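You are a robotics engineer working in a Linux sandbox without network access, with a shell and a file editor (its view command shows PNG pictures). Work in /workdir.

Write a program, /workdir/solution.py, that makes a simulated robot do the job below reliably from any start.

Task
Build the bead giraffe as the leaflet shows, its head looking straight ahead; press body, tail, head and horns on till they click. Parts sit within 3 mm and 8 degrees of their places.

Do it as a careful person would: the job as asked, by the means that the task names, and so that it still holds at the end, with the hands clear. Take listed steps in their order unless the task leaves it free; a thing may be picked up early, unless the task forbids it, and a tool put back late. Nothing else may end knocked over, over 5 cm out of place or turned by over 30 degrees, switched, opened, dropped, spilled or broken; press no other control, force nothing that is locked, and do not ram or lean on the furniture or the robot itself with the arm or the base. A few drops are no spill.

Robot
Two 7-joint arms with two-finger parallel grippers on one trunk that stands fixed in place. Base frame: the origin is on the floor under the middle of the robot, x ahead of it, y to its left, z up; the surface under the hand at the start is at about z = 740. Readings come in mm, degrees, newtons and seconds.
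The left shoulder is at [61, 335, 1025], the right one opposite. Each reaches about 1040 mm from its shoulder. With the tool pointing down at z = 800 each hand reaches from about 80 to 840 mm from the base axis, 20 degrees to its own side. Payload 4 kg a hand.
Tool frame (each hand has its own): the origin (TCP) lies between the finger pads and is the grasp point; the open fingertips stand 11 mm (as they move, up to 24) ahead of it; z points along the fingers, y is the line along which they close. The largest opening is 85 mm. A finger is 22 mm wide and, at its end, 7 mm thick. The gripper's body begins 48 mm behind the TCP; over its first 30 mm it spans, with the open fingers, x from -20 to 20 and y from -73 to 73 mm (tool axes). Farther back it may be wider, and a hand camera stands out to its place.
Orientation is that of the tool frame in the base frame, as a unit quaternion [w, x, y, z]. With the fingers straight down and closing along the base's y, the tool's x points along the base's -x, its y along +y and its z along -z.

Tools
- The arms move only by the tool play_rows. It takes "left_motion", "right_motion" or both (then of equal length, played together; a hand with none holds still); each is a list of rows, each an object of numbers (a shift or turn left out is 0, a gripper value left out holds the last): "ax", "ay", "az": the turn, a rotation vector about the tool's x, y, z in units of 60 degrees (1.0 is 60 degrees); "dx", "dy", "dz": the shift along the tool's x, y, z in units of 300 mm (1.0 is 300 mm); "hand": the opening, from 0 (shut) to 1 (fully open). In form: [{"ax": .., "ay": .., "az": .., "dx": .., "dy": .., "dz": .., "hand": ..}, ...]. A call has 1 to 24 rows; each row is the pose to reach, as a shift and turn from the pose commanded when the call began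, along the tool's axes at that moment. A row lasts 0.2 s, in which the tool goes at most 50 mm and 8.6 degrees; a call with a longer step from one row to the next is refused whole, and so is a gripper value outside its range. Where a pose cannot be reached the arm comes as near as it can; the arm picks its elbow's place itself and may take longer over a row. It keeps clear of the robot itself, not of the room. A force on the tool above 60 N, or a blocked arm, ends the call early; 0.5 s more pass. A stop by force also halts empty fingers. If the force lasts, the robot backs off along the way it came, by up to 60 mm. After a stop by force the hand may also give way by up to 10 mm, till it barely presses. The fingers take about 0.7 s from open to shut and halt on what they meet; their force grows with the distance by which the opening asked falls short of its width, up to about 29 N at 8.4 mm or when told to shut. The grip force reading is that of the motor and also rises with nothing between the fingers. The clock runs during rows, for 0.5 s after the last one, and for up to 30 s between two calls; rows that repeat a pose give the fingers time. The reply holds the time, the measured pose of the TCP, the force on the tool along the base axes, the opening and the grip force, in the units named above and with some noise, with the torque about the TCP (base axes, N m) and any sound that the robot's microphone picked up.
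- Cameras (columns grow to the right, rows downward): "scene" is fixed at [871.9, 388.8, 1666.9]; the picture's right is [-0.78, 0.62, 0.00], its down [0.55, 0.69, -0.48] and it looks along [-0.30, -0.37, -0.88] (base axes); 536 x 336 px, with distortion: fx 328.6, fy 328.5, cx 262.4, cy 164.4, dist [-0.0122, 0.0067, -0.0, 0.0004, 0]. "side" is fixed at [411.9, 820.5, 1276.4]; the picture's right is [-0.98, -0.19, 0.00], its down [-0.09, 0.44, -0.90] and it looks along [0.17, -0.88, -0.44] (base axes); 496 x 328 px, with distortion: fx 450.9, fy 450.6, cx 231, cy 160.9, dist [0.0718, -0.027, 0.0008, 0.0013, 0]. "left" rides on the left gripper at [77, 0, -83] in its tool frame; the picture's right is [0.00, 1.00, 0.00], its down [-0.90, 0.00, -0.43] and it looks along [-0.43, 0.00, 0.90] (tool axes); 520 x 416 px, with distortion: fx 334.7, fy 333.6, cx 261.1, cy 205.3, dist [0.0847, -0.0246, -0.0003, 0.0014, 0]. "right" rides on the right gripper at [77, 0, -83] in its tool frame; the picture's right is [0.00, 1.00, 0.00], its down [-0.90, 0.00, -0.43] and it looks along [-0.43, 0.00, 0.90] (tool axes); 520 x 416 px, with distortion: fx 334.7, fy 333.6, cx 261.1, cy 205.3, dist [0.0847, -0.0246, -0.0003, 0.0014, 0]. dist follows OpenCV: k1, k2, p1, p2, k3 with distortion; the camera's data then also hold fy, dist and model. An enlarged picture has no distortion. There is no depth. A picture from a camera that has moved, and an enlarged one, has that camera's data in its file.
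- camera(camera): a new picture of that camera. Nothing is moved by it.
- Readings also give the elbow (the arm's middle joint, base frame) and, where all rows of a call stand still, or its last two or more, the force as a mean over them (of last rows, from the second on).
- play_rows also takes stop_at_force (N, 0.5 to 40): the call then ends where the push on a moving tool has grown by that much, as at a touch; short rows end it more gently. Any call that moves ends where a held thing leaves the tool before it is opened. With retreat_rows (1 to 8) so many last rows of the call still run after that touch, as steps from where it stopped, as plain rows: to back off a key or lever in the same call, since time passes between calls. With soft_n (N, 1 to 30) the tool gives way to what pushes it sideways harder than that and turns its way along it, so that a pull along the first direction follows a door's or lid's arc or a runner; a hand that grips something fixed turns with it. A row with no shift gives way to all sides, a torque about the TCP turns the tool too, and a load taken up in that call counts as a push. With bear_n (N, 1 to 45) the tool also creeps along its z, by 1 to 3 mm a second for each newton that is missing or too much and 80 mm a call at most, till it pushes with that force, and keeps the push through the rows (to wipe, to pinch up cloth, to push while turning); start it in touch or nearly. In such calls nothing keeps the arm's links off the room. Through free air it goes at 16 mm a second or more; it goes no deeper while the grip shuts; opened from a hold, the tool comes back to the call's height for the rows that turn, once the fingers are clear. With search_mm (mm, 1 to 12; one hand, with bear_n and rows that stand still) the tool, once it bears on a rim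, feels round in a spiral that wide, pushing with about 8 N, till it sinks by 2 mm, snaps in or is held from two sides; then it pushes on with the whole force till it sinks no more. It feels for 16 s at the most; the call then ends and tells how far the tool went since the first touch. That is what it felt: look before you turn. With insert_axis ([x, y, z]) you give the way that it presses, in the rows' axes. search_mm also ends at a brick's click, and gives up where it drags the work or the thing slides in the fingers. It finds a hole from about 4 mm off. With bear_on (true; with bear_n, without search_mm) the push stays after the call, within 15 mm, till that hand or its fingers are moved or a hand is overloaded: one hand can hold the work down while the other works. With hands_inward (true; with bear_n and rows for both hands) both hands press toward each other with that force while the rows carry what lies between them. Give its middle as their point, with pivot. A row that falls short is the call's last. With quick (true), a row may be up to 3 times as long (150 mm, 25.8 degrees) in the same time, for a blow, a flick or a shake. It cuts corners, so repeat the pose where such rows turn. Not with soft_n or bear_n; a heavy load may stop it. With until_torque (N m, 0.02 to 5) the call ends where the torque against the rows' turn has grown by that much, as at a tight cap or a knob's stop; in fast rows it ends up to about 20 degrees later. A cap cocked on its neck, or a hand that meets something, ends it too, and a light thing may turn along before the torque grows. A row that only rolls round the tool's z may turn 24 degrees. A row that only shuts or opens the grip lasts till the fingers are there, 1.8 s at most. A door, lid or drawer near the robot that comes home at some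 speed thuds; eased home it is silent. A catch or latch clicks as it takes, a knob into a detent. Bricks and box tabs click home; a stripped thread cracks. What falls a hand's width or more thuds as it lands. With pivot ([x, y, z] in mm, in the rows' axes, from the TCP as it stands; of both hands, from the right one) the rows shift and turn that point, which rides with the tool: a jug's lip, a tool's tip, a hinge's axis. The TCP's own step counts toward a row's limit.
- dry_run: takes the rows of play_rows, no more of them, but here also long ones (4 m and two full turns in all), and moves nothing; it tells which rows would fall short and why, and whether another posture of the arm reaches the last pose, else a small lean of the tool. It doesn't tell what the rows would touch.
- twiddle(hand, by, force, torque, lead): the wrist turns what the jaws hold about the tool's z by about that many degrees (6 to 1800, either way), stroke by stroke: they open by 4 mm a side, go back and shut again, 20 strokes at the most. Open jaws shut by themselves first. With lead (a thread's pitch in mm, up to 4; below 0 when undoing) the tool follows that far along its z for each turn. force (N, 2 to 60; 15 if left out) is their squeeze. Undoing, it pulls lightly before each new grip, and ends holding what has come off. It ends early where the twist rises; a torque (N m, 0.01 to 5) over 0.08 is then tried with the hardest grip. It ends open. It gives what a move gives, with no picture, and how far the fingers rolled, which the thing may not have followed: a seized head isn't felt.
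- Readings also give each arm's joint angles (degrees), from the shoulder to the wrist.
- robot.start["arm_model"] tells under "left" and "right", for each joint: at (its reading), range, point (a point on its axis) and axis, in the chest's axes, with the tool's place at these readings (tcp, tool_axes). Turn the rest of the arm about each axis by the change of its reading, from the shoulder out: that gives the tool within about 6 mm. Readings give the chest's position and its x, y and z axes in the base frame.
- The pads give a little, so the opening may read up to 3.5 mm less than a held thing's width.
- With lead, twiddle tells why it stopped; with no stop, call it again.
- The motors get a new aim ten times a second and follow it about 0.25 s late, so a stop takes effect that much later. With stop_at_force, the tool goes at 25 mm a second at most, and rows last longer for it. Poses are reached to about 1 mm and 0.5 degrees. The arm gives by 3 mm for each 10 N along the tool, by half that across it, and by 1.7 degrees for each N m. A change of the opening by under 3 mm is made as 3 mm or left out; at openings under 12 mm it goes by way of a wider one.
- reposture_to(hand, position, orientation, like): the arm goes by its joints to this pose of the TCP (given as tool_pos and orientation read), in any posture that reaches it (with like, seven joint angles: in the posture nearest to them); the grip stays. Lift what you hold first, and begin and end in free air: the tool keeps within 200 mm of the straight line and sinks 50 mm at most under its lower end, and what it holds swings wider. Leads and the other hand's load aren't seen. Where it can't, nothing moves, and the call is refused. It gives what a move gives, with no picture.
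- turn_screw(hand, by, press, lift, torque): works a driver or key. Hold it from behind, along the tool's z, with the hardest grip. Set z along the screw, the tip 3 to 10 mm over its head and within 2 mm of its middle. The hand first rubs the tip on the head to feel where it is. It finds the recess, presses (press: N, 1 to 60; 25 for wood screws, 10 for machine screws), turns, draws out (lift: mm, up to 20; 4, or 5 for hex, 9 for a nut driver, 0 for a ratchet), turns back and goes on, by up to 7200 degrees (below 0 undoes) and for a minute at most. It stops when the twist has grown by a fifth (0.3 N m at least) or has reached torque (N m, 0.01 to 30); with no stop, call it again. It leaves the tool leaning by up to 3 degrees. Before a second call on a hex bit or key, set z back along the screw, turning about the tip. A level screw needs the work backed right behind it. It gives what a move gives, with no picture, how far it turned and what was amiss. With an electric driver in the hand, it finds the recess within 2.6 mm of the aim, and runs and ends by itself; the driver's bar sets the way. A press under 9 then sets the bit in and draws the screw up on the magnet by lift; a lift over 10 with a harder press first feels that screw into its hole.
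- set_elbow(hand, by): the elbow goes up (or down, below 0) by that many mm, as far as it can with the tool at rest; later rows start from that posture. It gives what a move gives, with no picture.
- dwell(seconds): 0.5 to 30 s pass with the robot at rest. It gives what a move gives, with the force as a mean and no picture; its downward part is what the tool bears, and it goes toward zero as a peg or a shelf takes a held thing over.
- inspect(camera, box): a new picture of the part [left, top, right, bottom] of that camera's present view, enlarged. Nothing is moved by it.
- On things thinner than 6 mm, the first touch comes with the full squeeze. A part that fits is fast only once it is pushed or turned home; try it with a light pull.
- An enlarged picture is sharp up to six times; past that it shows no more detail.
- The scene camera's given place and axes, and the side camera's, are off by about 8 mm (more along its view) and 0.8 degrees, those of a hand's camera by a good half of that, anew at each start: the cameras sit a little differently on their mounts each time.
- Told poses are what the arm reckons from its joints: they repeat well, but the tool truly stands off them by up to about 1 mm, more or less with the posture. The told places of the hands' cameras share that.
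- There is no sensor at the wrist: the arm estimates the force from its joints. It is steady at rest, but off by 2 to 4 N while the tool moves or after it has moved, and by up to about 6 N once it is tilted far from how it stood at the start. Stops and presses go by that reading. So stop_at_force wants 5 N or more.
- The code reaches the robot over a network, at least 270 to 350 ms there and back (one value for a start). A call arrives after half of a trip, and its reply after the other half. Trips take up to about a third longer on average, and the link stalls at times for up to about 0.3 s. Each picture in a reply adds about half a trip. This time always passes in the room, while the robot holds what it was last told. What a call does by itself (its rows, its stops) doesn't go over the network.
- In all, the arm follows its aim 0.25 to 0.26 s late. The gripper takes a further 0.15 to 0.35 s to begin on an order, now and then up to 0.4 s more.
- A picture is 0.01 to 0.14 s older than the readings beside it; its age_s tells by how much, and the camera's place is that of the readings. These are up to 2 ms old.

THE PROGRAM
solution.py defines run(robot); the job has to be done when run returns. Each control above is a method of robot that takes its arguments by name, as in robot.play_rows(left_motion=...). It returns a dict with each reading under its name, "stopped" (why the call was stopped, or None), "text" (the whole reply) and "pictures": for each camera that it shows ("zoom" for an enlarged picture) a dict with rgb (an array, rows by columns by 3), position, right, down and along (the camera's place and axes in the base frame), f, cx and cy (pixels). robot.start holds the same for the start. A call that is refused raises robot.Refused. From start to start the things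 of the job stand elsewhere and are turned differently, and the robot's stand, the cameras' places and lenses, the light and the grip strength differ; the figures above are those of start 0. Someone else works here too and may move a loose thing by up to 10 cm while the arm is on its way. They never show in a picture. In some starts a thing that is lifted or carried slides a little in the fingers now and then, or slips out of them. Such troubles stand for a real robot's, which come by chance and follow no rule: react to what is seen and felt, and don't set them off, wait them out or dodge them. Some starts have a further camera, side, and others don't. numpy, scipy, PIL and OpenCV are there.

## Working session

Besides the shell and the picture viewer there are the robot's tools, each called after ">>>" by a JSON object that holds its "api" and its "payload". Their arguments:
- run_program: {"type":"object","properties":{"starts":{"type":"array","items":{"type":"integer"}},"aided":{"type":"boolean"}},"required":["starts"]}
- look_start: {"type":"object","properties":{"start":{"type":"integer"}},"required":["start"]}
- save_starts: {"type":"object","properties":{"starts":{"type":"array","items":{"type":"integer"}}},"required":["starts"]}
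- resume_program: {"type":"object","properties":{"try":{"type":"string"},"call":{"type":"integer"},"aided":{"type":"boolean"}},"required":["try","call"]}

Start 0 reads:
time: 0.0
left_tool_pos: [443.3, 121.2, 1089.3]
left_orientation: [0.0, 0.0, 1.0, 0.0]
left_contact_force: [0.0, 0.0, 0.0]
left_moment: [0.0, 0.0, 0.0]
left_opening: 85.2
left_grip_force: 0.1
left_joint angles: [8.7, 19.6, -29.1, 77.3, 9.4, 85.5, 143.0]
left_elbow: [197.0, 314.9, 1421.9]
right_tool_pos: [500.4, -210.5, 1011.3]
right_orientation: [-0.001, 0.0, 1.0, 0.0]
right_contact_force: [0.0, 0.0, 0.0]
right_moment: [0.0, 0.0, 0.0]
right_opening: 85.2
right_grip_force: 0.1
right_joint angles: [-18.7, 32.0, -55.8, 84.3, 26.6, 77.8, 141.3]
right_elbow: [264.0, -407.8, 1384.9]
chest position: [0.0, -0.0, 1024.7]
chest axes: [[1.0, 0.0, 0.0], [0.0, 1.0, 0.0], [0.0, 0.0, 1.0]]
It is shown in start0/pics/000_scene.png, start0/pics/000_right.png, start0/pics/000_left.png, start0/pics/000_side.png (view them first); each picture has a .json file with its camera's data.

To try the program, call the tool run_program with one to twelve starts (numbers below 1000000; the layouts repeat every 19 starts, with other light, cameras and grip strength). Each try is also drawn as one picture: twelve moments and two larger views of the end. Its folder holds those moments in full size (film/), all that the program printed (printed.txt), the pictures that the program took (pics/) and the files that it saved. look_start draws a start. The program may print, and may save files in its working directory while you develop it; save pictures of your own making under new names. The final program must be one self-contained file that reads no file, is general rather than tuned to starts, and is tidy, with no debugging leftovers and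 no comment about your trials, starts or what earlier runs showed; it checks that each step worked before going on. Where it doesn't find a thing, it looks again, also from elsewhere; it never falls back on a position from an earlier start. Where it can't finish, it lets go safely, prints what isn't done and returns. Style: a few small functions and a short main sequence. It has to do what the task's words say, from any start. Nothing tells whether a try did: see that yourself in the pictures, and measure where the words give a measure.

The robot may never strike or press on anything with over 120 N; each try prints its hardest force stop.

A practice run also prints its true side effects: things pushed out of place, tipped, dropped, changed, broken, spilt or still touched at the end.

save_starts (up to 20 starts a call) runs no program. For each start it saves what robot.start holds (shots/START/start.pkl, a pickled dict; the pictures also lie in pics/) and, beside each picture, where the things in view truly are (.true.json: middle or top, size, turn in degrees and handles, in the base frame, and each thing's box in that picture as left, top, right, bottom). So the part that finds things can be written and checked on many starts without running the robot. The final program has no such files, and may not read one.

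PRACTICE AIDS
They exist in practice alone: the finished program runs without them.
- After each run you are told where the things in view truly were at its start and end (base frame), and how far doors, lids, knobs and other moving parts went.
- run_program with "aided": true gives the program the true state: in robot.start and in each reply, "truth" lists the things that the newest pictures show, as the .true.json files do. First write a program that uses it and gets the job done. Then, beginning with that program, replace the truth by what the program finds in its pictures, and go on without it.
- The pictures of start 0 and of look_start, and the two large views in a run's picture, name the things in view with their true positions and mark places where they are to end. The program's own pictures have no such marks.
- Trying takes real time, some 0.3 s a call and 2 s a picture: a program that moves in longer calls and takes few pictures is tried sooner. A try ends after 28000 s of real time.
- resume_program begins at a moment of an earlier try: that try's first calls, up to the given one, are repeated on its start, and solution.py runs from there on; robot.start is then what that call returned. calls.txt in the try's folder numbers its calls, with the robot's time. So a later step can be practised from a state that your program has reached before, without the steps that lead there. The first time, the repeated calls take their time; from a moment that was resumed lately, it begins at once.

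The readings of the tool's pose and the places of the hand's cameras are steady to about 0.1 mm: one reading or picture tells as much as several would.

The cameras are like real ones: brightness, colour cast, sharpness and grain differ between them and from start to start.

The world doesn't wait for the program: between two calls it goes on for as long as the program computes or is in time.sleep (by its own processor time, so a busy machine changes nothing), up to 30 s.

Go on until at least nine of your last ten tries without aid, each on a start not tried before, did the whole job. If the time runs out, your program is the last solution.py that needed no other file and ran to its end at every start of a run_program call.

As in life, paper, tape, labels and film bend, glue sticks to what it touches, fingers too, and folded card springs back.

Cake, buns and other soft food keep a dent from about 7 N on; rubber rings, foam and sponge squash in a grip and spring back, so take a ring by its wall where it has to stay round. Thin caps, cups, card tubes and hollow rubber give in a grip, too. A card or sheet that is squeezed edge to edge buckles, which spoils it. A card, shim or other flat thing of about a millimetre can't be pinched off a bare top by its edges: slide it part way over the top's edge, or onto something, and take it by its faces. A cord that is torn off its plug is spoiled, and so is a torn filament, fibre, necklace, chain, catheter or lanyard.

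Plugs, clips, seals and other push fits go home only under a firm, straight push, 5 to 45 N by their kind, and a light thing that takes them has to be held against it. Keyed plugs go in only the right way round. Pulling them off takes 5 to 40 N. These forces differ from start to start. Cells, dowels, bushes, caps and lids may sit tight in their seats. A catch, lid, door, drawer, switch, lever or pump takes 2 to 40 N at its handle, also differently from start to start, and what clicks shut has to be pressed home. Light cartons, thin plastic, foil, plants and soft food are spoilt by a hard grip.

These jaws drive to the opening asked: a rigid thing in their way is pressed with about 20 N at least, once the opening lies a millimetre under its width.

```bash
cd /workdir; ls -laR . | head -50; cat start0/pics/*.json; nproc; free -g; python3 -V
```

```text
.:
total 16
drwxr-xr-x  4 agent agent 4096 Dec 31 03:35 .
drwxr-xr-x 22 root  root  4096 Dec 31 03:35 ..
drwxr-xr-x  2 agent agent 4096 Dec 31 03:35 pics
drwxr-xr-x  3 agent agent 4096 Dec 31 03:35 start0

./pics:
total 8
drwxr-xr-x 2 agent agent 4096 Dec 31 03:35 .
drwxr-xr-x 4 agent agent 4096 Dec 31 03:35 ..

./start0:
total 12
drwxr-xr-x 3 agent agent 4096 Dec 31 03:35 .
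drwxr-xr-x 4 agent agent 4096 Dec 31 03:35 ..
drwxr-xr-x 2 agent agent 4096 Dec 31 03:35 pics

./start0/pics:
total 1072
drwxr-xr-x 2 agent agent   4096 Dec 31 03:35 .
drwxr-xr-x 3 agent agent   4096 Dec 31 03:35 ..
-rw-r--r-- 1 agent agent    272 Jan  1  1970 000_left.json
-rw-r--r-- 1 agent agent 277910 Jan  1  1970 000_left.png
-rw-r--r-- 1 agent agent    274 Jan  1  1970 000_right.json
-rw-r--r-- 1 agent agent 287644 Jan  1  1970 000_right.png
-rw-r--r-- 1 agent agent    272 Jan  1  1970 000_scene.json
-rw-r--r-- 1 agent agent 261545 Jan  1  1970 000_scene.png
-rw-r--r-- 1 agent agent    274 Jan  1  1970 000_side.json
-rw-r--r-- 1 agent agent 239260 Jan  1  1970 000_side.png
{"position": [366.3, 121.9, 1172.0], "right": [-0.0003, 1.0, -0.0004], "down": [0.9019, 0.0004, 0.432], "along": [0.432, -0.0002, -0.9019], "f": 334.7, "cx": 261.1, "cy": 205.3, "fy": 333.6, "dist": [0.0847, -0.0246, -0.0003, 0.0014, 0], "model": "radial", "age_s": 0.039}{"position": [424.0, -211.4, 1094.3], "right": [-0.001, 1.0, -0.0016], "down": [0.9021, 0.0016, 0.4314], "along": [0.4314, -0.0009, -0.9021], "f": 334.7, "cx": 261.1, "cy": 205.3, "fy": 333.6, "dist": [0.0847, -0.0246, -0.0003, 0.0014, 0], "model": "radial", "age_s": 0.047}{"position": [871.9, 388.8, 1666.9], "right": [-0.7816, 0.6237, 0.0], "down": [0.5478, 0.6865, -0.4781], "along": [-0.2982, -0.3737, -0.8783], "f": 328.6, "cx": 262.4, "cy": 164.4, "fy": 328.5, "dist": [-0.0122, 0.0067, -0.0, 0.0004, 0], "model": "radial", "age_s": 0.036}{"position": [411.9, 820.5, 1276.4], "right": [-0.9809, -0.1947, 0.0], "down": [-0.0865, 0.4359, -0.8958], "along": [0.1744, -0.8787, -0.4444], "f": 450.9, "cx": 231.0, "cy": 160.9, "fy": 450.6, "dist": [0.0718, -0.027, 0.0008, 0.0013, 0], "model": "radial", "age_s": 0.047}2
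               total        used        free      shared  buff/cache   available
Mem:               3           0           3           0           0           3
Swap:              0           0           0
Python 3.13.15
```

View /workdir/start0/pics/000_scene.png

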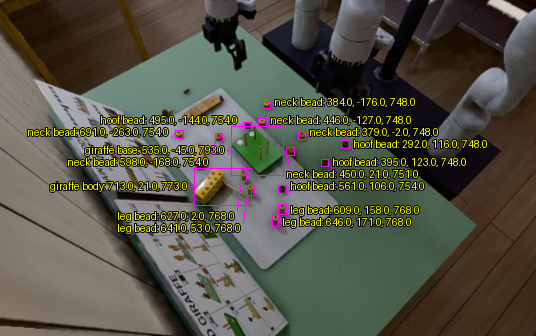

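View /workdir/start0/pics/000_right.png

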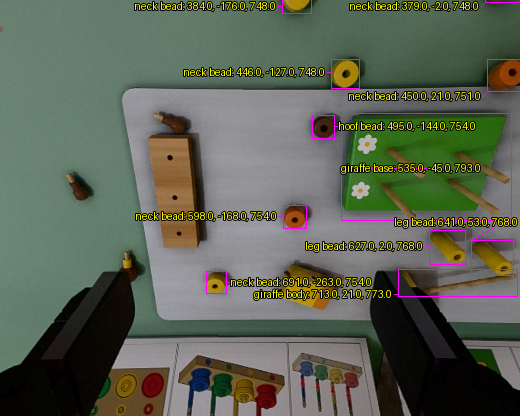

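View /workdir/start0/pics/000_left.png

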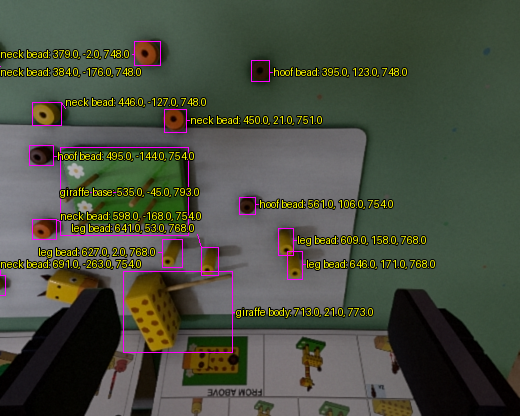

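View /workdir/start0/pics/000_side.png

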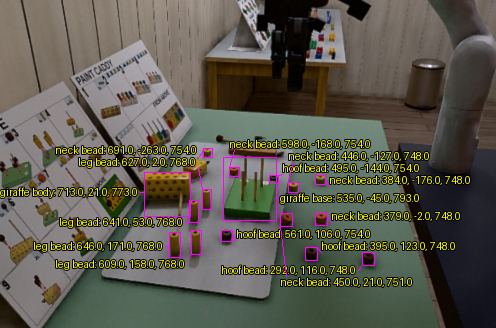

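>>> {"api": "save_starts", "payload": {"starts": [0,1,2,3,4,5,6,7,8,9,10,11,12,13,14,15,16,17,18]}}

```text
shots/0: start.pkl, pics/000_scene.true.json, pics/000_right.true.json, pics/000_left.true.json, pics/000_side.true.json
shots/1: start.pkl, pics/000_scene.true.json, pics/000_right.true.json, pics/000_left.true.json, pics/000_side.true.json
shots/2: start.pkl, pics/000_scene.true.json, pics/000_right.true.json, pics/000_left.true.json, pics/000_side.true.json
shots/3: start.pkl, pics/000_scene.true.json, pics/000_right.true.json, pics/000_left.true.json, pics/000_side.true.json
shots/4: start.pkl, pics/000_scene.true.json, pics/000_right.true.json, pics/000_left.true.json, pics/000_side.true.json
shots/5: start.pkl, pics/000_scene.true.json, pics/000_right.true.json, pics/000_left.true.json, pics/000_side.true.json
shots/6: start.pkl, pics/000_scene.true.json, pics/000_right.true.json, pics/000_left.true.json, pics/000_side.true.json
shots/7: start.pkl, pics/000_scene.true.json, pics/000_right.true.json, pics/000_left.true.json, pics/000_side.true.json
shots/8: start.pkl, pics/000_scene.true.json, pics/000_right.true.json, pics/000_left.true.json, pics/000_side.true.json
shots/9: start.pkl, pics/000_scene.true.json, pics/000_right.true.json, pics/000_left.true.json, pics/000_side.true.json
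shots/10: start.pkl, pics/000_scene.true.json, pics/000_right.true.json, pics/000_left.true.json, pics/000_side.true.json
shots/11: start.pkl, pics/000_scene.true.json, pics/000_right.true.json, pics/000_left.true.json, pics/000_side.true.json
shots/12: start.pkl, pics/000_scene.true.json, pics/000_right.true.json, pics/000_left.true.json, pics/000_side.true.json
shots/13: start.pkl, pics/000_scene.true.json, pics/000_right.true.json, pics/000_left.true.json, pics/000_side.true.json
shots/14: start.pkl, pics/000_scene.true.json, pics/000_right.true.json, pics/000_left.true.json, pics/000_side.true.json
shots/15: start.pkl, pics/000_scene.true.json, pics/000_right.true.json, pics/000_left.true.json, pics/000_side.true.json
shots/16: start.pkl, pics/000_scene.true.json, pics/000_right.true.json, pics/000_left.true.json, pics/000_side.true.json
shots/17: start.pkl, pics/000_scene.true.json, pics/000_right.true.json, pics/000_left.true.json, pics/000_side.true.json
shots/18: start.pkl, pics/000_scene.true.json, pics/000_right.true.json, pics/000_left.true.json, pics/000_side.true.json
```

```bash
cd /workdir; ls -R shots/0 shots/1; cat shots/0/pics/000_scene.true.json; echo; cat shots/0/pics/000_right.true.json; python3 -c "
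import pickle
s=pickle.load(open('shots/0/start.pkl','rb'))
for k,v in s.items():
    if k=='pictures':
        for c,p in v.items(): print(c,{a:(b if a!='rgb' else b.shape) for a,b in p.items()})
    else: print(k,':',v)
"; pip list 2>/dev/null
```

```text
shots/0:
pics
start.pkl

shots/0/pics:
000_left.json
000_left.png
000_left.true.json
000_right.json
000_right.png
000_right.true.json
000_scene.json
000_scene.png
000_scene.true.json
000_side.json
000_side.png
000_side.true.json

shots/1:
pics
start.pkl

shots/1/pics:
000_left.json
000_left.png
000_left.true.json
000_right.json
000_right.png
000_right.true.json
000_scene.json
000_scene.png
000_scene.true.json
000_side.json
000_side.png
000_side.true.json
{"time_s": 0.0, "things": [{"name": "giraffe base", "centre": [535.0, -45.0, 793.0], "size": [140.0, 100.0, 94.0], "yaw": -90.0, "tilt": 0, "foot_top_z": [746.0, 840.0], "box": [231, 126, 283, 175]}, {"name": "hoof bead", "centre": [395.0, 123.0, 748.0], "size": [21.0, 21.0, 16.0], "yaw": 171.0, "tilt": 0, "foot_top_z": [740.0, 756.0], "box": [321, 159, 328, 166]}, {"name": "leg bead", "centre": [627.0, 2.0, 768.0], "size": [18.0, 18.0, 45.0], "yaw": 114.0, "tilt": 0, "foot_top_z": [746.0, 791.0], "box": [241, 169, 246, 181]}, {"name": "hoof bead", "centre": [495.0, -144.0, 754.0], "size": [21.0, 21.0, 16.0], "yaw": -121.0, "tilt": 0, "foot_top_z": [746.0, 762.0], "box": [244, 122, 251, 129]}, {"name": "leg bead", "centre": [641.0, 53.0, 768.0], "size": [18.0, 18.0, 45.0], "yaw": -108.0, "tilt": 0, "foot_top_z": [746.0, 791.0], "box": [247, 185, 254, 195]}, {"name": "hoof bead", "centre": [292.0, 116.0, 748.0], "size": [21.0, 21.0, 16.0], "yaw": 31.0, "tilt": 0, "foot_top_z": [740.0, 756.0], "box": [341, 140, 349, 148]}, {"name": "leg bead", "centre": [609.0, 158.0,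 768.0], "size": [18.0, 18.0, 45.0], "yaw": 62.0, "tilt": 0, "foot_top_z": [746.0, 791.0], "box": [278, 204, 286, 214]}, {"name": "hoof bead", "centre": [561.0, 106.0, 754.0], "size": [21.0, 21.0, 16.0], "yaw": 99.0, "tilt": 0, "foot_top_z": [746.0, 762.0], "box": [278, 185, 286, 193]}, {"name": "leg bead", "centre": [646.0, 171.0, 768.0], "size": [18.0, 18.0, 45.0], "yaw": 0.0, "tilt": 0, "foot_top_z": [746.0, 791.0], "box": [272, 215, 278, 226]}, {"name": "neck bead", "centre": [379.0, -2.0, 748.0], "size": [24.0, 24.0, 16.0], "yaw": 77.0, "tilt": 0, "foot_top_z": [740.0, 756.0], "box": [298, 131, 305, 139]}, {"name": "neck bead", "centre": [384.0, -176.0, 748.0], "size": [24.0, 24.0, 16.0], "yaw": 68.0, "tilt": 0, "foot_top_z": [740.0, 756.0], "box": [263, 101, 270, 108]}, {"name": "neck bead", "centre": [450.0, 21.0, 751.0], "size": [24.0, 24.0, 16.0], "yaw": -37.0, "tilt": 23, "foot_top_z": [737.0, 765.0], "box": [286, 147, 294, 155]}, {"name": "neck bead", "centre": [446.0, -127.0, 748.0], "size": [24.0, 24.0, 16.0], "yaw": 168.0, "tilt": 0, "foot_top_z": [740.0, 756.0], "box": [258, 118, 266, 126]}, {"name": "neck bead", "centre": [598.0, -168.0, 754.0], "size": [24.0, 24.0, 16.0], "yaw": 118.0, "tilt": 0, "foot_top_z": [746.0, 762.0], "box": [215, 133, 222, 141]}, {"name": "neck bead", "centre": [691.0, -263.0, 754.0], "size": [24.0, 24.0, 16.0], "yaw": 69.0, "tilt": 0, "foot_top_z": [746.0, 762.0], "box": [175, 130, 183, 138]}, {"name": "giraffe body", "centre": [713.0, 21.0, 773.0], "size": [102.0, 54.0, 145.0], "yaw": -166.0, "tilt": 90, "foot_top_z": [746.0, 800.0], "box": [194, 168, 251, 205]}]}
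{"time_s": 0.0, "things": [{"name": "giraffe base", "centre": [535.0, -45.0, 793.0], "size": [140.0, 100.0, 94.0], "yaw": -90.0, "tilt": 0, "foot_top_z": [746.0, 840.0], "box": [341, 113, 511, 220]}, {"name": "hoof bead", "centre": [395.0, 123.0, 748.0], "size": [21.0, 21.0, 16.0], "yaw": 171.0, "tilt": 0, "foot_top_z": [740.0, 756.0]}, {"name": "leg bead", "centre": [627.0, 2.0, 768.0], "size": [18.0, 18.0, 45.0], "yaw": 114.0, "tilt": 0, "foot_top_z": [746.0, 791.0], "box": [429, 230, 465, 264]}, {"name": "hoof bead", "centre": [495.0, -144.0, 754.0], "size": [21.0, 21.0, 16.0], "yaw": -121.0, "tilt": 0, "foot_top_z": [746.0, 762.0], "box": [312, 115, 334, 138]}, {"name": "leg bead", "centre": [641.0, 53.0, 768.0], "size": [18.0, 18.0, 45.0], "yaw": -108.0, "tilt": 0, "foot_top_z": [746.0, 791.0], "box": [471, 240, 513, 275]}, {"name": "hoof bead", "centre": [292.0, 116.0, 748.0], "size": [21.0, 21.0, 16.0], "yaw": 31.0, "tilt": 0, "foot_top_z": [740.0, 756.0]}, {"name": "leg bead", "centre": [609.0, 158.0, 768.0], "size": [18.0, 18.0, 45.0], "yaw": 62.0, "tilt": 0, "foot_top_z": [746.0, 791.0]}, {"name": "hoof bead", "centre": [561.0, 106.0, 754.0], "size": [21.0, 21.0, 16.0], "yaw": 99.0, "tilt": 0, "foot_top_z": [746.0, 762.0]}, {"name": "leg bead", "centre": [646.0, 171.0, 768.0], "size": [18.0, 18.0, 45.0], "yaw": 0.0, "tilt": 0, "foot_top_z": [746.0, 791.0]}, {"name": "neck bead", "centre": [379.0, -2.0, 748.0], "size": [24.0, 24.0, 16.0], "yaw": 77.0, "tilt": 0, "foot_top_z": [740.0, 756.0], "box": [485, -13, 523, 2]}, {"name": "neck bead", "centre": [384.0, -176.0, 748.0], "size": [24.0, 24.0, 16.0], "yaw": 68.0, "tilt": 0, "foot_top_z": [740.0, 756.0], "box": [282, -7, 311, 13]}, {"name": "neck bead", "centre": [450.0, 21.0, 751.0], "size": [24.0, 24.0, 16.0],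 "yaw": -37.0, "tilt": 23, "foot_top_z": [737.0, 765.0], "box": [487, 59, 525, 91]}, {"name": "neck bead", "centre": [446.0, -127.0, 748.0], "size": [24.0, 24.0, 16.0], "yaw": 168.0, "tilt": 0, "foot_top_z": [740.0, 756.0], "box": [331, 59, 359, 88]}, {"name": "neck bead", "centre": [598.0, -168.0, 754.0], "size": [24.0, 24.0, 16.0], "yaw": 118.0, "tilt": 0, "foot_top_z": [746.0, 762.0], "box": [283, 205, 306, 228]}, {"name": "neck bead", "centre": [691.0, -263.0, 754.0], "size": [24.0, 24.0, 16.0], "yaw": 69.0, "tilt": 0, "foot_top_z": [746.0, 762.0], "box": [206, 271, 226, 293]}, {"name": "giraffe body", "centre": [713.0, 21.0, 773.0], "size": [102.0, 54.0, 145.0], "yaw": -166.0, "tilt": 90, "foot_top_z": [746.0, 800.0], "box": [398, 269, 517, 296]}]}stopped : None
text : time: 0.0
left_tool_pos: [443.3, 121.2, 1089.3]
left_orientation: [0.0, 0.0, 1.0, 0.0]
left_contact_force: [0.0, 0.0, 0.0]
left_moment: [0.0, 0.0, 0.0]
left_opening: 85.2
left_grip_force: 0.1
left_joint angles: [8.7, 19.6, -29.1, 77.3, 9.4, 85.5, 143.0]
left_elbow: [197.0, 314.9, 1421.9]
right_tool_pos: [500.4, -210.5, 1011.3]
right_orientation: [-0.001, 0.0, 1.0, 0.0]
right_contact_force: [0.0, 0.0, 0.0]
right_moment: [0.0, 0.0, 0.0]
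right_opening: 85.2
right_grip_force: 0.1
right_joint angles: [-18.7, 32.0, -55.8, 84.3, 26.6, 77.8, 141.3]
right_elbow: [264.0, -407.8, 1384.9]
chest position: [0.0, -0.0, 1024.7]
chest axes: [[1.0, 0.0, 0.0], [0.0, 1.0, 0.0], [0.0, 0.0, 1.0]]
time : 0.0
left_tool_pos : [443.3, 121.2, 1089.3]
left_orientation : [0.0, 0.0, 1.0, 0.0]
left_contact_force : [0.0, 0.0, 0.0]
left_moment : [0.0, 0.0, 0.0]
left_opening : 85.2
left_grip_force : 0.1
left_joint angles : [8.7, 19.6, -29.1, 77.3, 9.4, 85.5, 143.0]
left_elbow : [197.0, 314.9, 1421.9]
right_tool_pos : [500.4, -210.5, 1011.3]
right_orientation : [-0.001, 0.0, 1.0, 0.0]
right_contact_force : [0.0, 0.0, 0.0]
right_moment : [0.0, 0.0, 0.0]
right_opening : 85.2
right_grip_force : 0.1
right_joint angles : [-18.7, 32.0, -55.8, 84.3, 26.6, 77.8, 141.3]
right_elbow : [264.0, -407.8, 1384.9]
chest position : [0.0, -0.0, 1024.7]
chest axes : [[1.0, 0.0, 0.0], [0.0, 1.0, 0.0], [0.0, 0.0, 1.0]]
scene {'position': array([ 871.9,  388.8, 1666.9]), 'right': array([-0.7816,  0.6237,  0.    ]), 'down': array([ 0.5478,  0.6865, -0.4781]), 'along': array([-0.2982, -0.3737, -0.8783]), 'f': 328.6, 'cx': 262.4, 'cy': 164.4, 'fy': 328.5, 'dist': array([-0.0122,  0.0067, -0.    ,  0.0004,  0.    ]), 'model': 'radial', 'age_s': 0.036, 'rgb': (336, 536, 3)}
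right {'position': array([ 424. , -211.4, 1094.3]), 'right': array([-0.001 ,  1.    , -0.0016]), 'down': array([0.9021, 0.0016, 0.4314]), 'along': array([ 4.314e-01, -9.000e-04, -9.021e-01]), 'f': 334.7, 'cx': 261.1, 'cy': 205.3, 'fy': 333.6, 'dist': array([ 0.0847, -0.0246, -0.0003,  0.0014,  0.    ]), 'model': 'radial', 'age_s': 0.047, 'rgb': (416, 520, 3)}
left {'position': array([ 366.3,  121.9, 1172. ]), 'right': array([-3.e-04,  1.e+00, -4.e-04]), 'down': array([9.019e-01, 4.000e-04, 4.320e-01]), 'along': array([ 4.320e-01, -2.000e-04, -9.019e-01]), 'f': 334.7, 'cx': 261.1, 'cy': 205.3, 'fy': 333.6, 'dist': array([ 0.0847, -0.0246, -0.0003,  0.0014,  0.    ]), 'model': 'radial', 'age_s': 0.039, 'rgb': (416, 520, 3)}
side {'position': array([ 411.9,  820.5, 1276.4]), 'right': array([-0.9809, -0.1947,  0.    ]), 'down': array([-0.0865,  0.4359, -0.8958]), 'along': array([ 0.1744, -0.8787, -0.4444]), 'f': 450.9, 'cx': 231.0, 'cy': 160.9, 'fy': 450.6, 'dist': array([ 0.0718, -0.027 ,  0.0008,  0.0013,  0.    ]), 'model': 'radial', 'age_s': 0.047, 'rgb': (328, 496, 3)}
arm_model : {'left': {'at': [8.67, 19.57, -29.07, 77.29, 9.4, 85.54, 142.95], 'range': [[-175.0, 175.0], [-126.0, 126.0], [-175.0, 175.0], [2.0, 145.0], [-175.0, 175.0], [-117.0, 117.0], [-175.0, 175.0]], 'point': [[60.0, 330.0, -128.4], [60.8, 335.3, 0.0], [131.5, 331.0, 198.2], [197.4, 315.3, 397.5], [359.5, 185.0, 382.2], [443.7, 121.2, 373.9], [443.5, 121.2, 206.5]], 'axis': [[0.0, 0.0, -1.0], [0.1507, 0.9886, 0.0], [0.3312, -0.0505, 0.9422], [0.5843, 0.795, -0.1628], [0.7956, -0.6008, -0.0783], [0.6026, 0.798, 0.0], [-0.0005, 0.0004, -1.0]], 'slides': [False, False, False, False, False, False, False], 'tcp': [443.4, 121.2, 64.4], 'tool_axes': [[-1.0, 0.0001, 0.0005], [0.0001, 1.0, 0.0004], [-0.0005,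 0.0004, -1.0]]}, 'right': {'at': [-18.67, 31.97, -55.81, 84.29, 26.59, 77.85, 141.35], 'range': [[-175.0, 175.0], [-126.0, 126.0], [-175.0, 175.0], [2.0, 145.0], [-175.0, 175.0], [-117.0, 117.0], [-175.0, 175.0]], 'point': [[60.0, -330.0, -128.4], [58.3, -335.1, 0.0], [161.8, -376.8, 178.5], [264.2, -407.6, 359.8], [420.1, -275.5, 318.4], [500.8, -210.6, 296.0], [500.5, -210.5, 128.5]], 'axis': [[0.0, 0.0, 1.0], [0.3202, 0.9474, 0.0], [-0.5015, 0.1695, -0.8484], [-0.4849, 0.7571, 0.4379], [-0.7628, -0.611, 0.2117], [-0.6251, 0.7806, 0.0005], [0.0012, 0.0004, 1.0]], 'slides': [False, False, False, False, False, False, False], 'tcp': [500.3, -210.6, -13.5], 'tool_axes': [[-1.0, -0.0007, 0.0012], [-0.0007, 1.0, -0.0004], [-0.0012, -0.0004, -1.0]]}}
```

```bash
cd /workdir; mkdir -p dev v; cat > dev/mont.py <<'E'
import pickle,sys,numpy as np,cv2
def ld(i): return pickle.load(open(f'/workdir/shots/{i}/start.pkl','rb'))
def mont(ims,cols,name,scale=1):
    h=max(i.shape[0] for i in ims); w=max(i.shape[1] for i in ims)
    rows=(len(ims)+cols-1)//cols
    M=np.zeros((rows*h,cols*w,3),np.uint8)
    for k,i in enumerate(ims):
        M[k//cols*h:k//cols*h+i.shape[0],k%cols*w:k%cols*w+i.shape[1]]=i
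    if scale!=1: M=cv2.resize(M,None,fx=scale,fy=scale,interpolation=cv2.INTER_CUBIC if scale>1 else cv2.INTER_AREA)
    cv2.imwrite('/workdir/v/'+name,M[...,::-1])
E
python3 -c "
import sys; sys.path.insert(0,'dev')
from mont import *
for n,r in enumerate([range(0,9),range(9,19)]):
    ims=[]
    for i in r:
        im=ld(i)['pictures']['scene']['rgb'].copy(); cv2.putText(im,str(i),(5,25),0,1,(255,255,0),2); ims.append(im)
    mont(ims,3,f'scene{n}.png')
import json
for i in range(19):
    s=ld(i); T=json.load(open(f'shots/{i}/pics/000_scene.true.json'))['things']
    from collections import Counter
    print(i,list(s['pictures']),s['left_tool_pos'],s['right_tool_pos'],s['chest position'],dict(Counter(t['name'] for t in T)))
    for t in T:
        if 'giraffe' in t['name'] or t['tilt']>3: print('    ',t)
"

```

```text
0 ['scene', 'right', 'left', 'side'] [443.3, 121.2, 1089.3] [500.4, -210.5, 1011.3] [0.0, -0.0, 1024.7] {'giraffe base': 1, 'hoof bead': 4, 'leg bead': 4, 'neck bead': 6, 'giraffe body': 1}
     {'name': 'giraffe base', 'centre': [535.0, -45.0, 793.0], 'size': [140.0, 100.0, 94.0], 'yaw': -90.0, 'tilt': 0, 'foot_top_z': [746.0, 840.0], 'box': [231, 126, 283, 175]}
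     {'name': 'neck bead', 'centre': [450.0, 21.0, 751.0], 'size': [24.0, 24.0, 16.0], 'yaw': -37.0, 'tilt': 23, 'foot_top_z': [737.0, 765.0], 'box': [286, 147, 294, 155]}
     {'name': 'giraffe body', 'centre': [713.0, 21.0, 773.0], 'size': [102.0, 54.0, 145.0], 'yaw': -166.0, 'tilt': 90, 'foot_top_z': [746.0, 800.0], 'box': [194, 168, 251, 205]}
1 ['scene', 'right', 'left', 'side'] [451.3, 92.3, 1049.8] [497.3, -402.3, 994.5] [0.1, -0.0, 1024.7] {'giraffe base': 1, 'hoof bead': 4, 'leg bead': 4, 'neck bead': 6, 'giraffe body': 1}
     {'name': 'giraffe base', 'centre': [432.0, -129.0, 791.0], 'size': [140.0, 100.0, 94.0], 'yaw': -86.0, 'tilt': 4, 'foot_top_z': [740.0, 842.0], 'box': [292, 153, 347, 221]}
     {'name': 'giraffe body', 'centre': [579.0, -136.0, 773.0], 'size': [102.0, 54.0, 145.0], 'yaw': -104.0, 'tilt': 90, 'foot_top_z': [746.0, 800.0], 'box': [228, 140, 298, 180]}
2 ['scene', 'right', 'left', 'side'] [489.9, 234.9, 1042.6] [496.6, -220.8, 998.3] [0.0, -0.1, 1024.6] {'giraffe base': 1, 'hoof bead': 4, 'leg bead': 4, 'neck bead': 6, 'giraffe body': 1}
     {'name': 'giraffe base', 'centre': [585.0, -45.0, 793.0], 'size': [140.0, 100.0, 94.0], 'yaw': -90.0, 'tilt': 0, 'foot_top_z': [746.0, 840.0], 'box': [230, 110, 279, 163]}
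     {'name': 'leg bead', 'centre': [837.0, 100.0, 761.0], 'size': [18.0, 18.0, 45.0], 'yaw': -159.0, 'tilt': 48, 'foot_top_z': [738.0, 783.0], 'box': [186, 205, 203, 212]}
     {'name': 'neck bead', 'centre': [501.0, -291.0, 751.0], 'size': [24.0, 24.0, 16.0], 'yaw': -69.0, 'tilt': 22, 'foot_top_z': [737.0, 764.0], 'box': [240, 82, 247, 89]}
     {'name': 'neck bead', 'centre': [500.0, -41.0, 751.0], 'size': [24.0, 24.0, 16.0], 'yaw': -63.0, 'tilt': 23, 'foot_top_z': [737.0, 764.0], 'box': [274, 127, 283, 136]}
     {'name': 'neck bead', 'centre': [826.0, -172.0, 751.0], 'size': [24.0, 24.0, 16.0], 'yaw': 83.0, 'tilt': 90, 'foot_top_z': [735.0, 767.0], 'box': [163, 136, 169, 144]}
     {'name': 'giraffe body', 'centre': [744.0, 16.0, 773.0], 'size': [102.0, 54.0, 145.0], 'yaw': -150.0, 'tilt': 90, 'foot_top_z': [746.0, 800.0], 'box': [181, 143, 242, 181]}
3 ['scene', 'right', 'left', 'side'] [494.0, 226.6, 1034.2] [488.7, -238.1, 1038.3] [-0.1, 0.1, 1024.6] {'giraffe base': 1, 'hoof bead': 4, 'leg bead': 4, 'neck bead': 6, 'giraffe body': 1}
     {'name': 'giraffe base', 'centre': [532.0, -15.0, 793.0], 'size': [140.0, 100.0, 94.0], 'yaw': -174.0, 'tilt': 0, 'foot_top_z': [746.0, 840.0], 'box': [240, 121, 293, 166]}
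     {'name': 'leg bead', 'centre': [831.0, 14.0, 755.0], 'size': [18.0, 18.0, 45.0], 'yaw': -131.0, 'tilt': 69, 'foot_top_z': [736.0, 774.0], 'box': [378, 151, 386, 158]}
     {'name': 'neck bead', 'centre': [502.0, -101.0, 751.0], 'size': [24.0, 24.0, 16.0], 'yaw': 30.0, 'tilt': 25, 'foot_top_z': [737.0, 765.0], 'box': [245, 167, 256, 177]}
     {'name': 'giraffe body', 'centre': [741.0, -22.0, 773.0], 'size': [102.0, 54.0, 145.0], 'yaw': -130.0, 'tilt': 90, 'foot_top_z': [746.0, 800.0], 'box': [315, 147, 380, 185]}
4 ['scene', 'right', 'left', 'side'] [485.0, 404.5, 1050.2] [445.2, -115.2, 1061.1] [0.2, -0.1, 1024.8] {'giraffe base': 1, 'hoof bead': 4, 'leg bead': 4, 'neck bead': 6, 'giraffe body': 1}
     {'name': 'giraffe base', 'centre': [462.0, 98.0, 791.0], 'size': [140.0, 100.0, 94.0], 'yaw': 36.0, 'tilt': 3, 'foot_top_z': [740.0, 841.0], 'box': [187, 154, 241, 202]}
     {'name': 'neck bead', 'centre': [501.0, -12.0, 751.0], 'size': [24.0, 24.0, 16.0], 'yaw': -169.0, 'tilt': 23, 'foot_top_z': [738.0, 764.0], 'box': [206, 210, 216, 219]}
     {'name': 'giraffe body', 'centre': [764.0, 165.0, 773.0], 'size': [102.0, 54.0, 145.0], 'yaw': -178.0, 'tilt': 90, 'foot_top_z': [746.0, 800.0], 'box': [296, 164, 335, 212]}
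5 ['scene', 'right', 'left', 'side'] [513.4, 178.5, 1040.3] [429.6, -163.3, 1056.5] [0.1, -0.0, 1024.9] {'giraffe base': 1, 'hoof bead': 4, 'leg bead': 4, 'neck bead': 6, 'giraffe body': 1}
     {'name': 'giraffe base', 'centre': [414.0, 73.0, 790.0], 'size': [140.0, 100.0, 94.0], 'yaw': 90.0, 'tilt': 4, 'foot_top_z': [740.0, 840.0], 'box': [215, 113, 259, 167]}
     {'name': 'giraffe body', 'centre': [634.0, -68.0, 773.0], 'size': [102.0, 54.0, 145.0], 'yaw': -25.0, 'tilt': 90, 'foot_top_z': [746.0, 800.0], 'box': [309, 135, 349, 182]}
6 ['scene', 'right', 'left', 'side'] [510.2, 187.2, 1031.0] [405.8, -215.9, 1086.1] [0.0, 0.1, 1024.9] {'giraffe base': 1, 'hoof bead': 4, 'leg bead': 4, 'neck bead': 6, 'giraffe body': 1}
     {'name': 'giraffe base', 'centre': [635.0, -45.0, 793.0], 'size': [140.0, 100.0, 94.0], 'yaw': -90.0, 'tilt': 0, 'foot_top_z': [746.0, 840.0], 'box': [220, 160, 272, 211]}
     {'name': 'hoof bead', 'centre': [545.0, 27.0, 750.0], 'size': [21.0, 21.0, 16.0], 'yaw': 100.0, 'tilt': 90, 'foot_top_z': [736.0, 763.0], 'box': [204, 185, 212, 193]}
     {'name': 'giraffe body', 'centre': [807.0, -37.0, 773.0], 'size': [102.0, 54.0, 145.0], 'yaw': 138.0, 'tilt': 90, 'foot_top_z': [746.0, 800.0], 'box': [271, 150, 305, 186]}
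7 ['scene', 'right', 'left', 'side'] [505.7, 197.4, 1049.3] [419.9, -187.4, 1097.6] [0.1, 0.1, 1024.9] {'giraffe base': 1, 'hoof bead': 4, 'leg bead': 4, 'neck bead': 6, 'giraffe body': 1}
     {'name': 'giraffe base', 'centre': [585.0, 5.0, 793.0], 'size': [140.0, 100.0, 94.0], 'yaw': -90.0, 'tilt': 0, 'foot_top_z': [746.0, 840.0], 'box': [236, 160, 304, 226]}
     {'name': 'leg bead', 'centre': [833.0, 5.0, 748.0], 'size': [18.0, 18.0, 45.0], 'yaw': 93.0, 'tilt': 90, 'foot_top_z': [737.0, 760.0], 'box': [343, 164, 361, 176]}
     {'name': 'giraffe body', 'centre': [749.0, 71.0, 773.0], 'size': [102.0, 54.0, 145.0], 'yaw': -151.0, 'tilt': 90, 'foot_top_z': [746.0, 800.0], 'box': [280, 146, 345, 184]}
8 ['scene', 'right', 'left', 'side'] [454.1, 71.5, 1093.4] [492.4, -388.5, 1044.3] [-0.1, -0.2, 1024.7] {'giraffe base': 1, 'hoof bead': 4, 'leg bead': 4, 'neck bead': 6, 'giraffe body': 1}
     {'name': 'giraffe base', 'centre': [585.0, -95.0, 793.0], 'size': [140.0, 100.0, 94.0], 'yaw': -90.0, 'tilt': 0, 'foot_top_z': [746.0, 840.0], 'box': [231, 145, 288, 209]}
     {'name': 'hoof bead', 'centre': [494.0, 85.0, 750.0], 'size': [21.0, 21.0, 16.0], 'yaw': 82.0, 'tilt': 90, 'foot_top_z': [736.0, 763.0], 'box': [267, 244, 278, 255]}
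     {'name': 'leg bead', 'centre': [834.0, 44.0, 761.0], 'size': [18.0, 18.0, 45.0], 'yaw': -58.0, 'tilt': 49, 'foot_top_z': [736.0, 785.0], 'box': [131, 186, 150, 203]}
     {'name': 'neck bead', 'centre': [503.0, -303.0, 751.0], 'size': [24.0, 24.0, 16.0], 'yaw': -13.0, 'tilt': 26, 'foot_top_z': [738.0, 765.0], 'box': [308, 134, 318, 144]}
     {'name': 'giraffe body', 'centre': [752.0, -20.0, 773.0], 'size': [102.0, 54.0, 145.0], 'yaw': -158.0, 'tilt': 90, 'foot_top_z': [746.0, 800.0], 'box': [163, 153, 207, 204]}
9 ['scene', 'right', 'left', 'side'] [477.2, 260.1, 1016.9] [432.4, -158.8, 1056.3] [0.1, -0.1, 1024.8] {'giraffe base': 1, 'hoof bead': 4, 'leg bead': 4, 'neck bead': 6, 'giraffe body': 1}
     {'name': 'giraffe base', 'centre': [535.0, 105.0, 793.0], 'size': [140.0, 100.0, 94.0], 'yaw': -90.0, 'tilt': 0, 'foot_top_z': [746.0, 840.0], 'box': [238, 128, 288, 191]}
     {'name': 'giraffe body', 'centre': [704.0, 114.0, 773.0], 'size': [102.0, 54.0, 145.0], 'yaw': 89.0, 'tilt': 90, 'foot_top_z': [746.0, 800.0], 'box': [161, 134, 229, 180]}
10 ['scene', 'right', 'left', 'side'] [501.2, 211.5, 1057.8] [498.9, -216.0, 1030.8] [0.1, -0.2, 1024.8] {'giraffe base': 1, 'hoof bead': 4, 'leg bead': 4, 'neck bead': 6, 'giraffe body': 1}
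     {'name': 'giraffe base', 'centre': [616.0, 46.0, 793.0], 'size': [140.0, 100.0, 94.0], 'yaw': 21.0, 'tilt': 0, 'foot_top_z': [746.0, 840.0], 'box': [292, 138, 366, 203]}
     {'name': 'neck bead', 'centre': [867.0, 159.0, 751.0], 'size': [24.0, 24.0, 16.0], 'yaw': -82.0, 'tilt': 26, 'foot_top_z': [738.0, 765.0], 'box': [220, 139, 230, 148]}
     {'name': 'giraffe body', 'centre': [791.0, 124.0, 773.0], 'size': [102.0, 54.0, 145.0], 'yaw': 78.0, 'tilt': 90, 'foot_top_z': [746.0, 800.0], 'box': [229, 133, 288, 178]}
11 ['scene', 'right', 'left', 'side'] [481.4, 252.2, 1070.7] [497.3, -219.2, 1022.8] [-0.0, -0.1, 1024.9] {'giraffe base': 1, 'hoof bead': 4, 'leg bead': 4, 'neck bead': 6, 'giraffe body': 1}
     {'name': 'giraffe base', 'centre': [487.0, 46.0, 792.0], 'size': [140.0, 100.0, 94.0], 'yaw': -13.0, 'tilt': 3, 'foot_top_z': [740.0, 843.0], 'box': [277, 176, 354, 251]}
     {'name': 'hoof bead', 'centre': [493.0, 197.0, 750.0], 'size': [21.0, 21.0, 16.0], 'yaw': 99.0, 'tilt': 90, 'foot_top_z': [736.0, 763.0], 'box': [264, 254, 275, 266]}
     {'name': 'neck bead', 'centre': [503.0, -226.0, 751.0], 'size': [24.0, 24.0, 16.0], 'yaw': -61.0, 'tilt': 27, 'foot_top_z': [737.0, 766.0], 'box': [364, 155, 375, 166]}
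     {'name': 'giraffe body', 'centre': [764.0, 77.0, 773.0], 'size': [102.0, 54.0, 145.0], 'yaw': -16.0, 'tilt': 90, 'foot_top_z': [746.0, 800.0], 'box': [175, 153, 231, 200]}
12 ['scene', 'right', 'left', 'side'] [421.1, 184.2, 1094.2] [502.6, -207.6, 1022.9] [0.1, 0.0, 1024.7] {'giraffe base': 1, 'hoof bead': 4, 'leg bead': 4, 'neck bead': 6, 'giraffe body': 1}
     {'name': 'giraffe base', 'centre': [484.0, -86.0, 791.0], 'size': [140.0, 100.0, 94.0], 'yaw': -156.0, 'tilt': 3, 'foot_top_z': [740.0, 843.0], 'box': [286, 164, 332, 204]}
     {'name': 'giraffe body', 'centre': [778.0, -285.0, 773.0], 'size': [102.0, 54.0, 145.0], 'yaw': 70.0, 'tilt': 90, 'foot_top_z': [746.0, 801.0], 'box': [233, 131, 277, 156]}
13 ['scene', 'right', 'left', 'side'] [560.0, 471.1, 1000.7] [538.3, -76.9, 1003.8] [0.0, -0.1, 1024.8] {'giraffe base': 1, 'hoof bead': 4, 'leg bead': 4, 'neck bead': 6, 'giraffe body': 1}
     {'name': 'giraffe base', 'centre': [550.0, 87.0, 793.0], 'size': [140.0, 100.0, 94.0], 'yaw': 50.0, 'tilt': 0, 'foot_top_z': [746.0, 840.0], 'box': [239, 117, 281, 165]}
     {'name': 'hoof bead', 'centre': [445.0, 267.0, 750.0], 'size': [21.0, 21.0, 16.0], 'yaw': 89.0, 'tilt': 90, 'foot_top_z': [736.0, 763.0], 'box': [315, 170, 323, 179]}
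     {'name': 'giraffe body', 'centre': [685.0, 125.0, 819.0], 'size': [102.0, 54.0, 145.0], 'yaw': -84.0, 'tilt': 0, 'foot_top_z': [746.0, 891.0], 'box': [209, 126, 241, 183]}
14 ['scene', 'right', 'left', 'side'] [521.0, 154.3, 1035.1] [467.1, -278.1, 1017.1] [0.0, -0.0, 1024.8] {'giraffe base': 1, 'hoof bead': 4, 'leg bead': 4, 'neck bead': 6, 'giraffe body': 1}
     {'name': 'giraffe base', 'centre': [535.0, -95.0, 793.0], 'size': [140.0, 100.0, 94.0], 'yaw': -90.0, 'tilt': 0, 'foot_top_z': [746.0, 840.0], 'box': [243, 140, 305, 200]}
     {'name': 'hoof bead', 'centre': [451.0, -118.0, 750.0], 'size': [21.0, 21.0, 16.0], 'yaw': -70.0, 'tilt': 26, 'foot_top_z': [737.0, 764.0], 'box': [241, 154, 249, 163]}
     {'name': 'giraffe body', 'centre': [721.0, -23.0, 783.0], 'size': [102.0, 54.0, 145.0], 'yaw': -90.0, 'tilt': 77, 'foot_top_z': [740.0, 826.0], 'box': [320, 175, 387, 221]}
15 ['scene', 'right', 'left', 'side'] [498.2, 217.6, 1024.0] [513.7, -178.0, 1034.0] [-0.2, 0.1, 1024.7] {'giraffe base': 1, 'hoof bead': 4, 'leg bead': 4, 'neck bead': 6, 'giraffe body': 1}
     {'name': 'giraffe base', 'centre': [585.0, 5.0, 793.0], 'size': [140.0, 100.0, 94.0], 'yaw': -90.0, 'tilt': 0, 'foot_top_z': [746.0, 840.0], 'box': [263, 157, 304, 204]}
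     {'name': 'neck bead', 'centre': [500.0, -8.0, 751.0], 'size': [24.0, 24.0, 16.0], 'yaw': -64.0, 'tilt': 22, 'foot_top_z': [737.0, 764.0], 'box': [307, 185, 316, 193]}
     {'name': 'giraffe body', 'centre': [709.0, 38.0, 773.0], 'size': [102.0, 54.0, 145.0], 'yaw': 25.0, 'tilt': 90, 'foot_top_z': [746.0, 800.0], 'box': [227, 169, 263, 205]}
16 ['scene', 'right', 'left', 'side'] [410.8, 205.6, 1095.4] [417.4, -193.1, 1077.1] [-0.0, -0.1, 1024.7] {'giraffe base': 1, 'hoof bead': 4, 'leg bead': 4, 'neck bead': 6, 'giraffe body': 1}
     {'name': 'giraffe base', 'centre': [530.0, -61.0, 793.0], 'size': [140.0, 100.0, 94.0], 'yaw': 92.0, 'tilt': 0, 'foot_top_z': [746.0, 840.0], 'box': [278, 147, 321, 202]}
     {'name': 'leg bead', 'centre': [780.0, 191.0, 758.0], 'size': [18.0, 18.0, 45.0], 'yaw': 142.0, 'tilt': 59, 'foot_top_z': [736.0, 780.0], 'box': [387, 126, 403, 135]}
     {'name': 'hoof bead', 'centre': [451.0, 129.0, 751.0], 'size': [21.0, 21.0, 16.0], 'yaw': -125.0, 'tilt': 30, 'foot_top_z': [737.0, 765.0], 'box': [282, 125, 289, 133]}
     {'name': 'neck bead', 'centre': [452.0, -185.0, 751.0], 'size': [24.0, 24.0, 16.0], 'yaw': -53.0, 'tilt': 25, 'foot_top_z': [737.0, 766.0], 'box': [257, 205, 267, 215]}
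     {'name': 'giraffe body', 'centre': [685.0, 25.0, 819.0], 'size': [102.0, 54.0, 145.0], 'yaw': -84.0, 'tilt': 0, 'foot_top_z': [746.0, 891.0], 'box': [350, 138, 371, 181]}
17 ['scene', 'right', 'left', 'side'] [518.7, 162.3, 1000.7] [472.6, -268.9, 1008.9] [-0.0, -0.0, 1024.7] {'giraffe base': 1, 'hoof bead': 4, 'leg bead': 4, 'neck bead': 6, 'giraffe body': 1}
     {'name': 'giraffe base', 'centre': [585.0, -45.0, 793.0], 'size': [140.0, 100.0, 94.0], 'yaw': -90.0, 'tilt': 0, 'foot_top_z': [746.0, 840.0], 'box': [264, 120, 318, 185]}
     {'name': 'leg bead', 'centre': [832.0, 102.0, 759.0], 'size': [18.0, 18.0, 45.0], 'yaw': 37.0, 'tilt': 56, 'foot_top_z': [736.0, 781.0], 'box': [160, 172, 180, 189]}
     {'name': 'hoof bead', 'centre': [500.0, 10.0, 750.0], 'size': [21.0, 21.0, 16.0], 'yaw': -92.0, 'tilt': 23, 'foot_top_z': [739.0, 762.0], 'box': [318, 176, 328, 187]}
     {'name': 'neck bead', 'centre': [494.0, -271.0, 751.0], 'size': [24.0, 24.0, 16.0], 'yaw': -95.0, 'tilt': 90, 'foot_top_z': [735.0, 767.0], 'box': [340, 109, 347, 118]}
     {'name': 'giraffe body', 'centre': [775.0, -107.0, 773.0], 'size': [102.0, 54.0, 145.0], 'yaw': -10.0, 'tilt': 90, 'foot_top_z': [746.0, 800.0], 'box': [192, 108, 236, 155]}
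18 ['scene', 'right', 'left', 'side'] [484.8, 245.2, 1043.3] [410.1, -208.9, 1081.3] [0.0, 0.1, 1024.7] {'giraffe base': 1, 'hoof bead': 4, 'leg bead': 4, 'neck bead': 6, 'giraffe body': 1}
     {'name': 'giraffe base', 'centre': [585.0, -45.0, 793.0], 'size': [140.0, 100.0, 94.0], 'yaw': -90.0, 'tilt': 0, 'foot_top_z': [746.0, 840.0], 'box': [224, 144, 289, 208]}
     {'name': 'neck bead', 'centre': [503.0, -260.0, 751.0], 'size': [24.0, 24.0, 16.0], 'yaw': 53.0, 'tilt': 26, 'foot_top_z': [737.0, 766.0], 'box': [275, 247, 288, 261]}
     {'name': 'giraffe body', 'centre': [702.0, -196.0, 773.0], 'size': [102.0, 54.0, 145.0], 'yaw': 12.0, 'tilt': 90, 'foot_top_z': [746.0, 800.0], 'box': [297, 161, 372, 203]}
```

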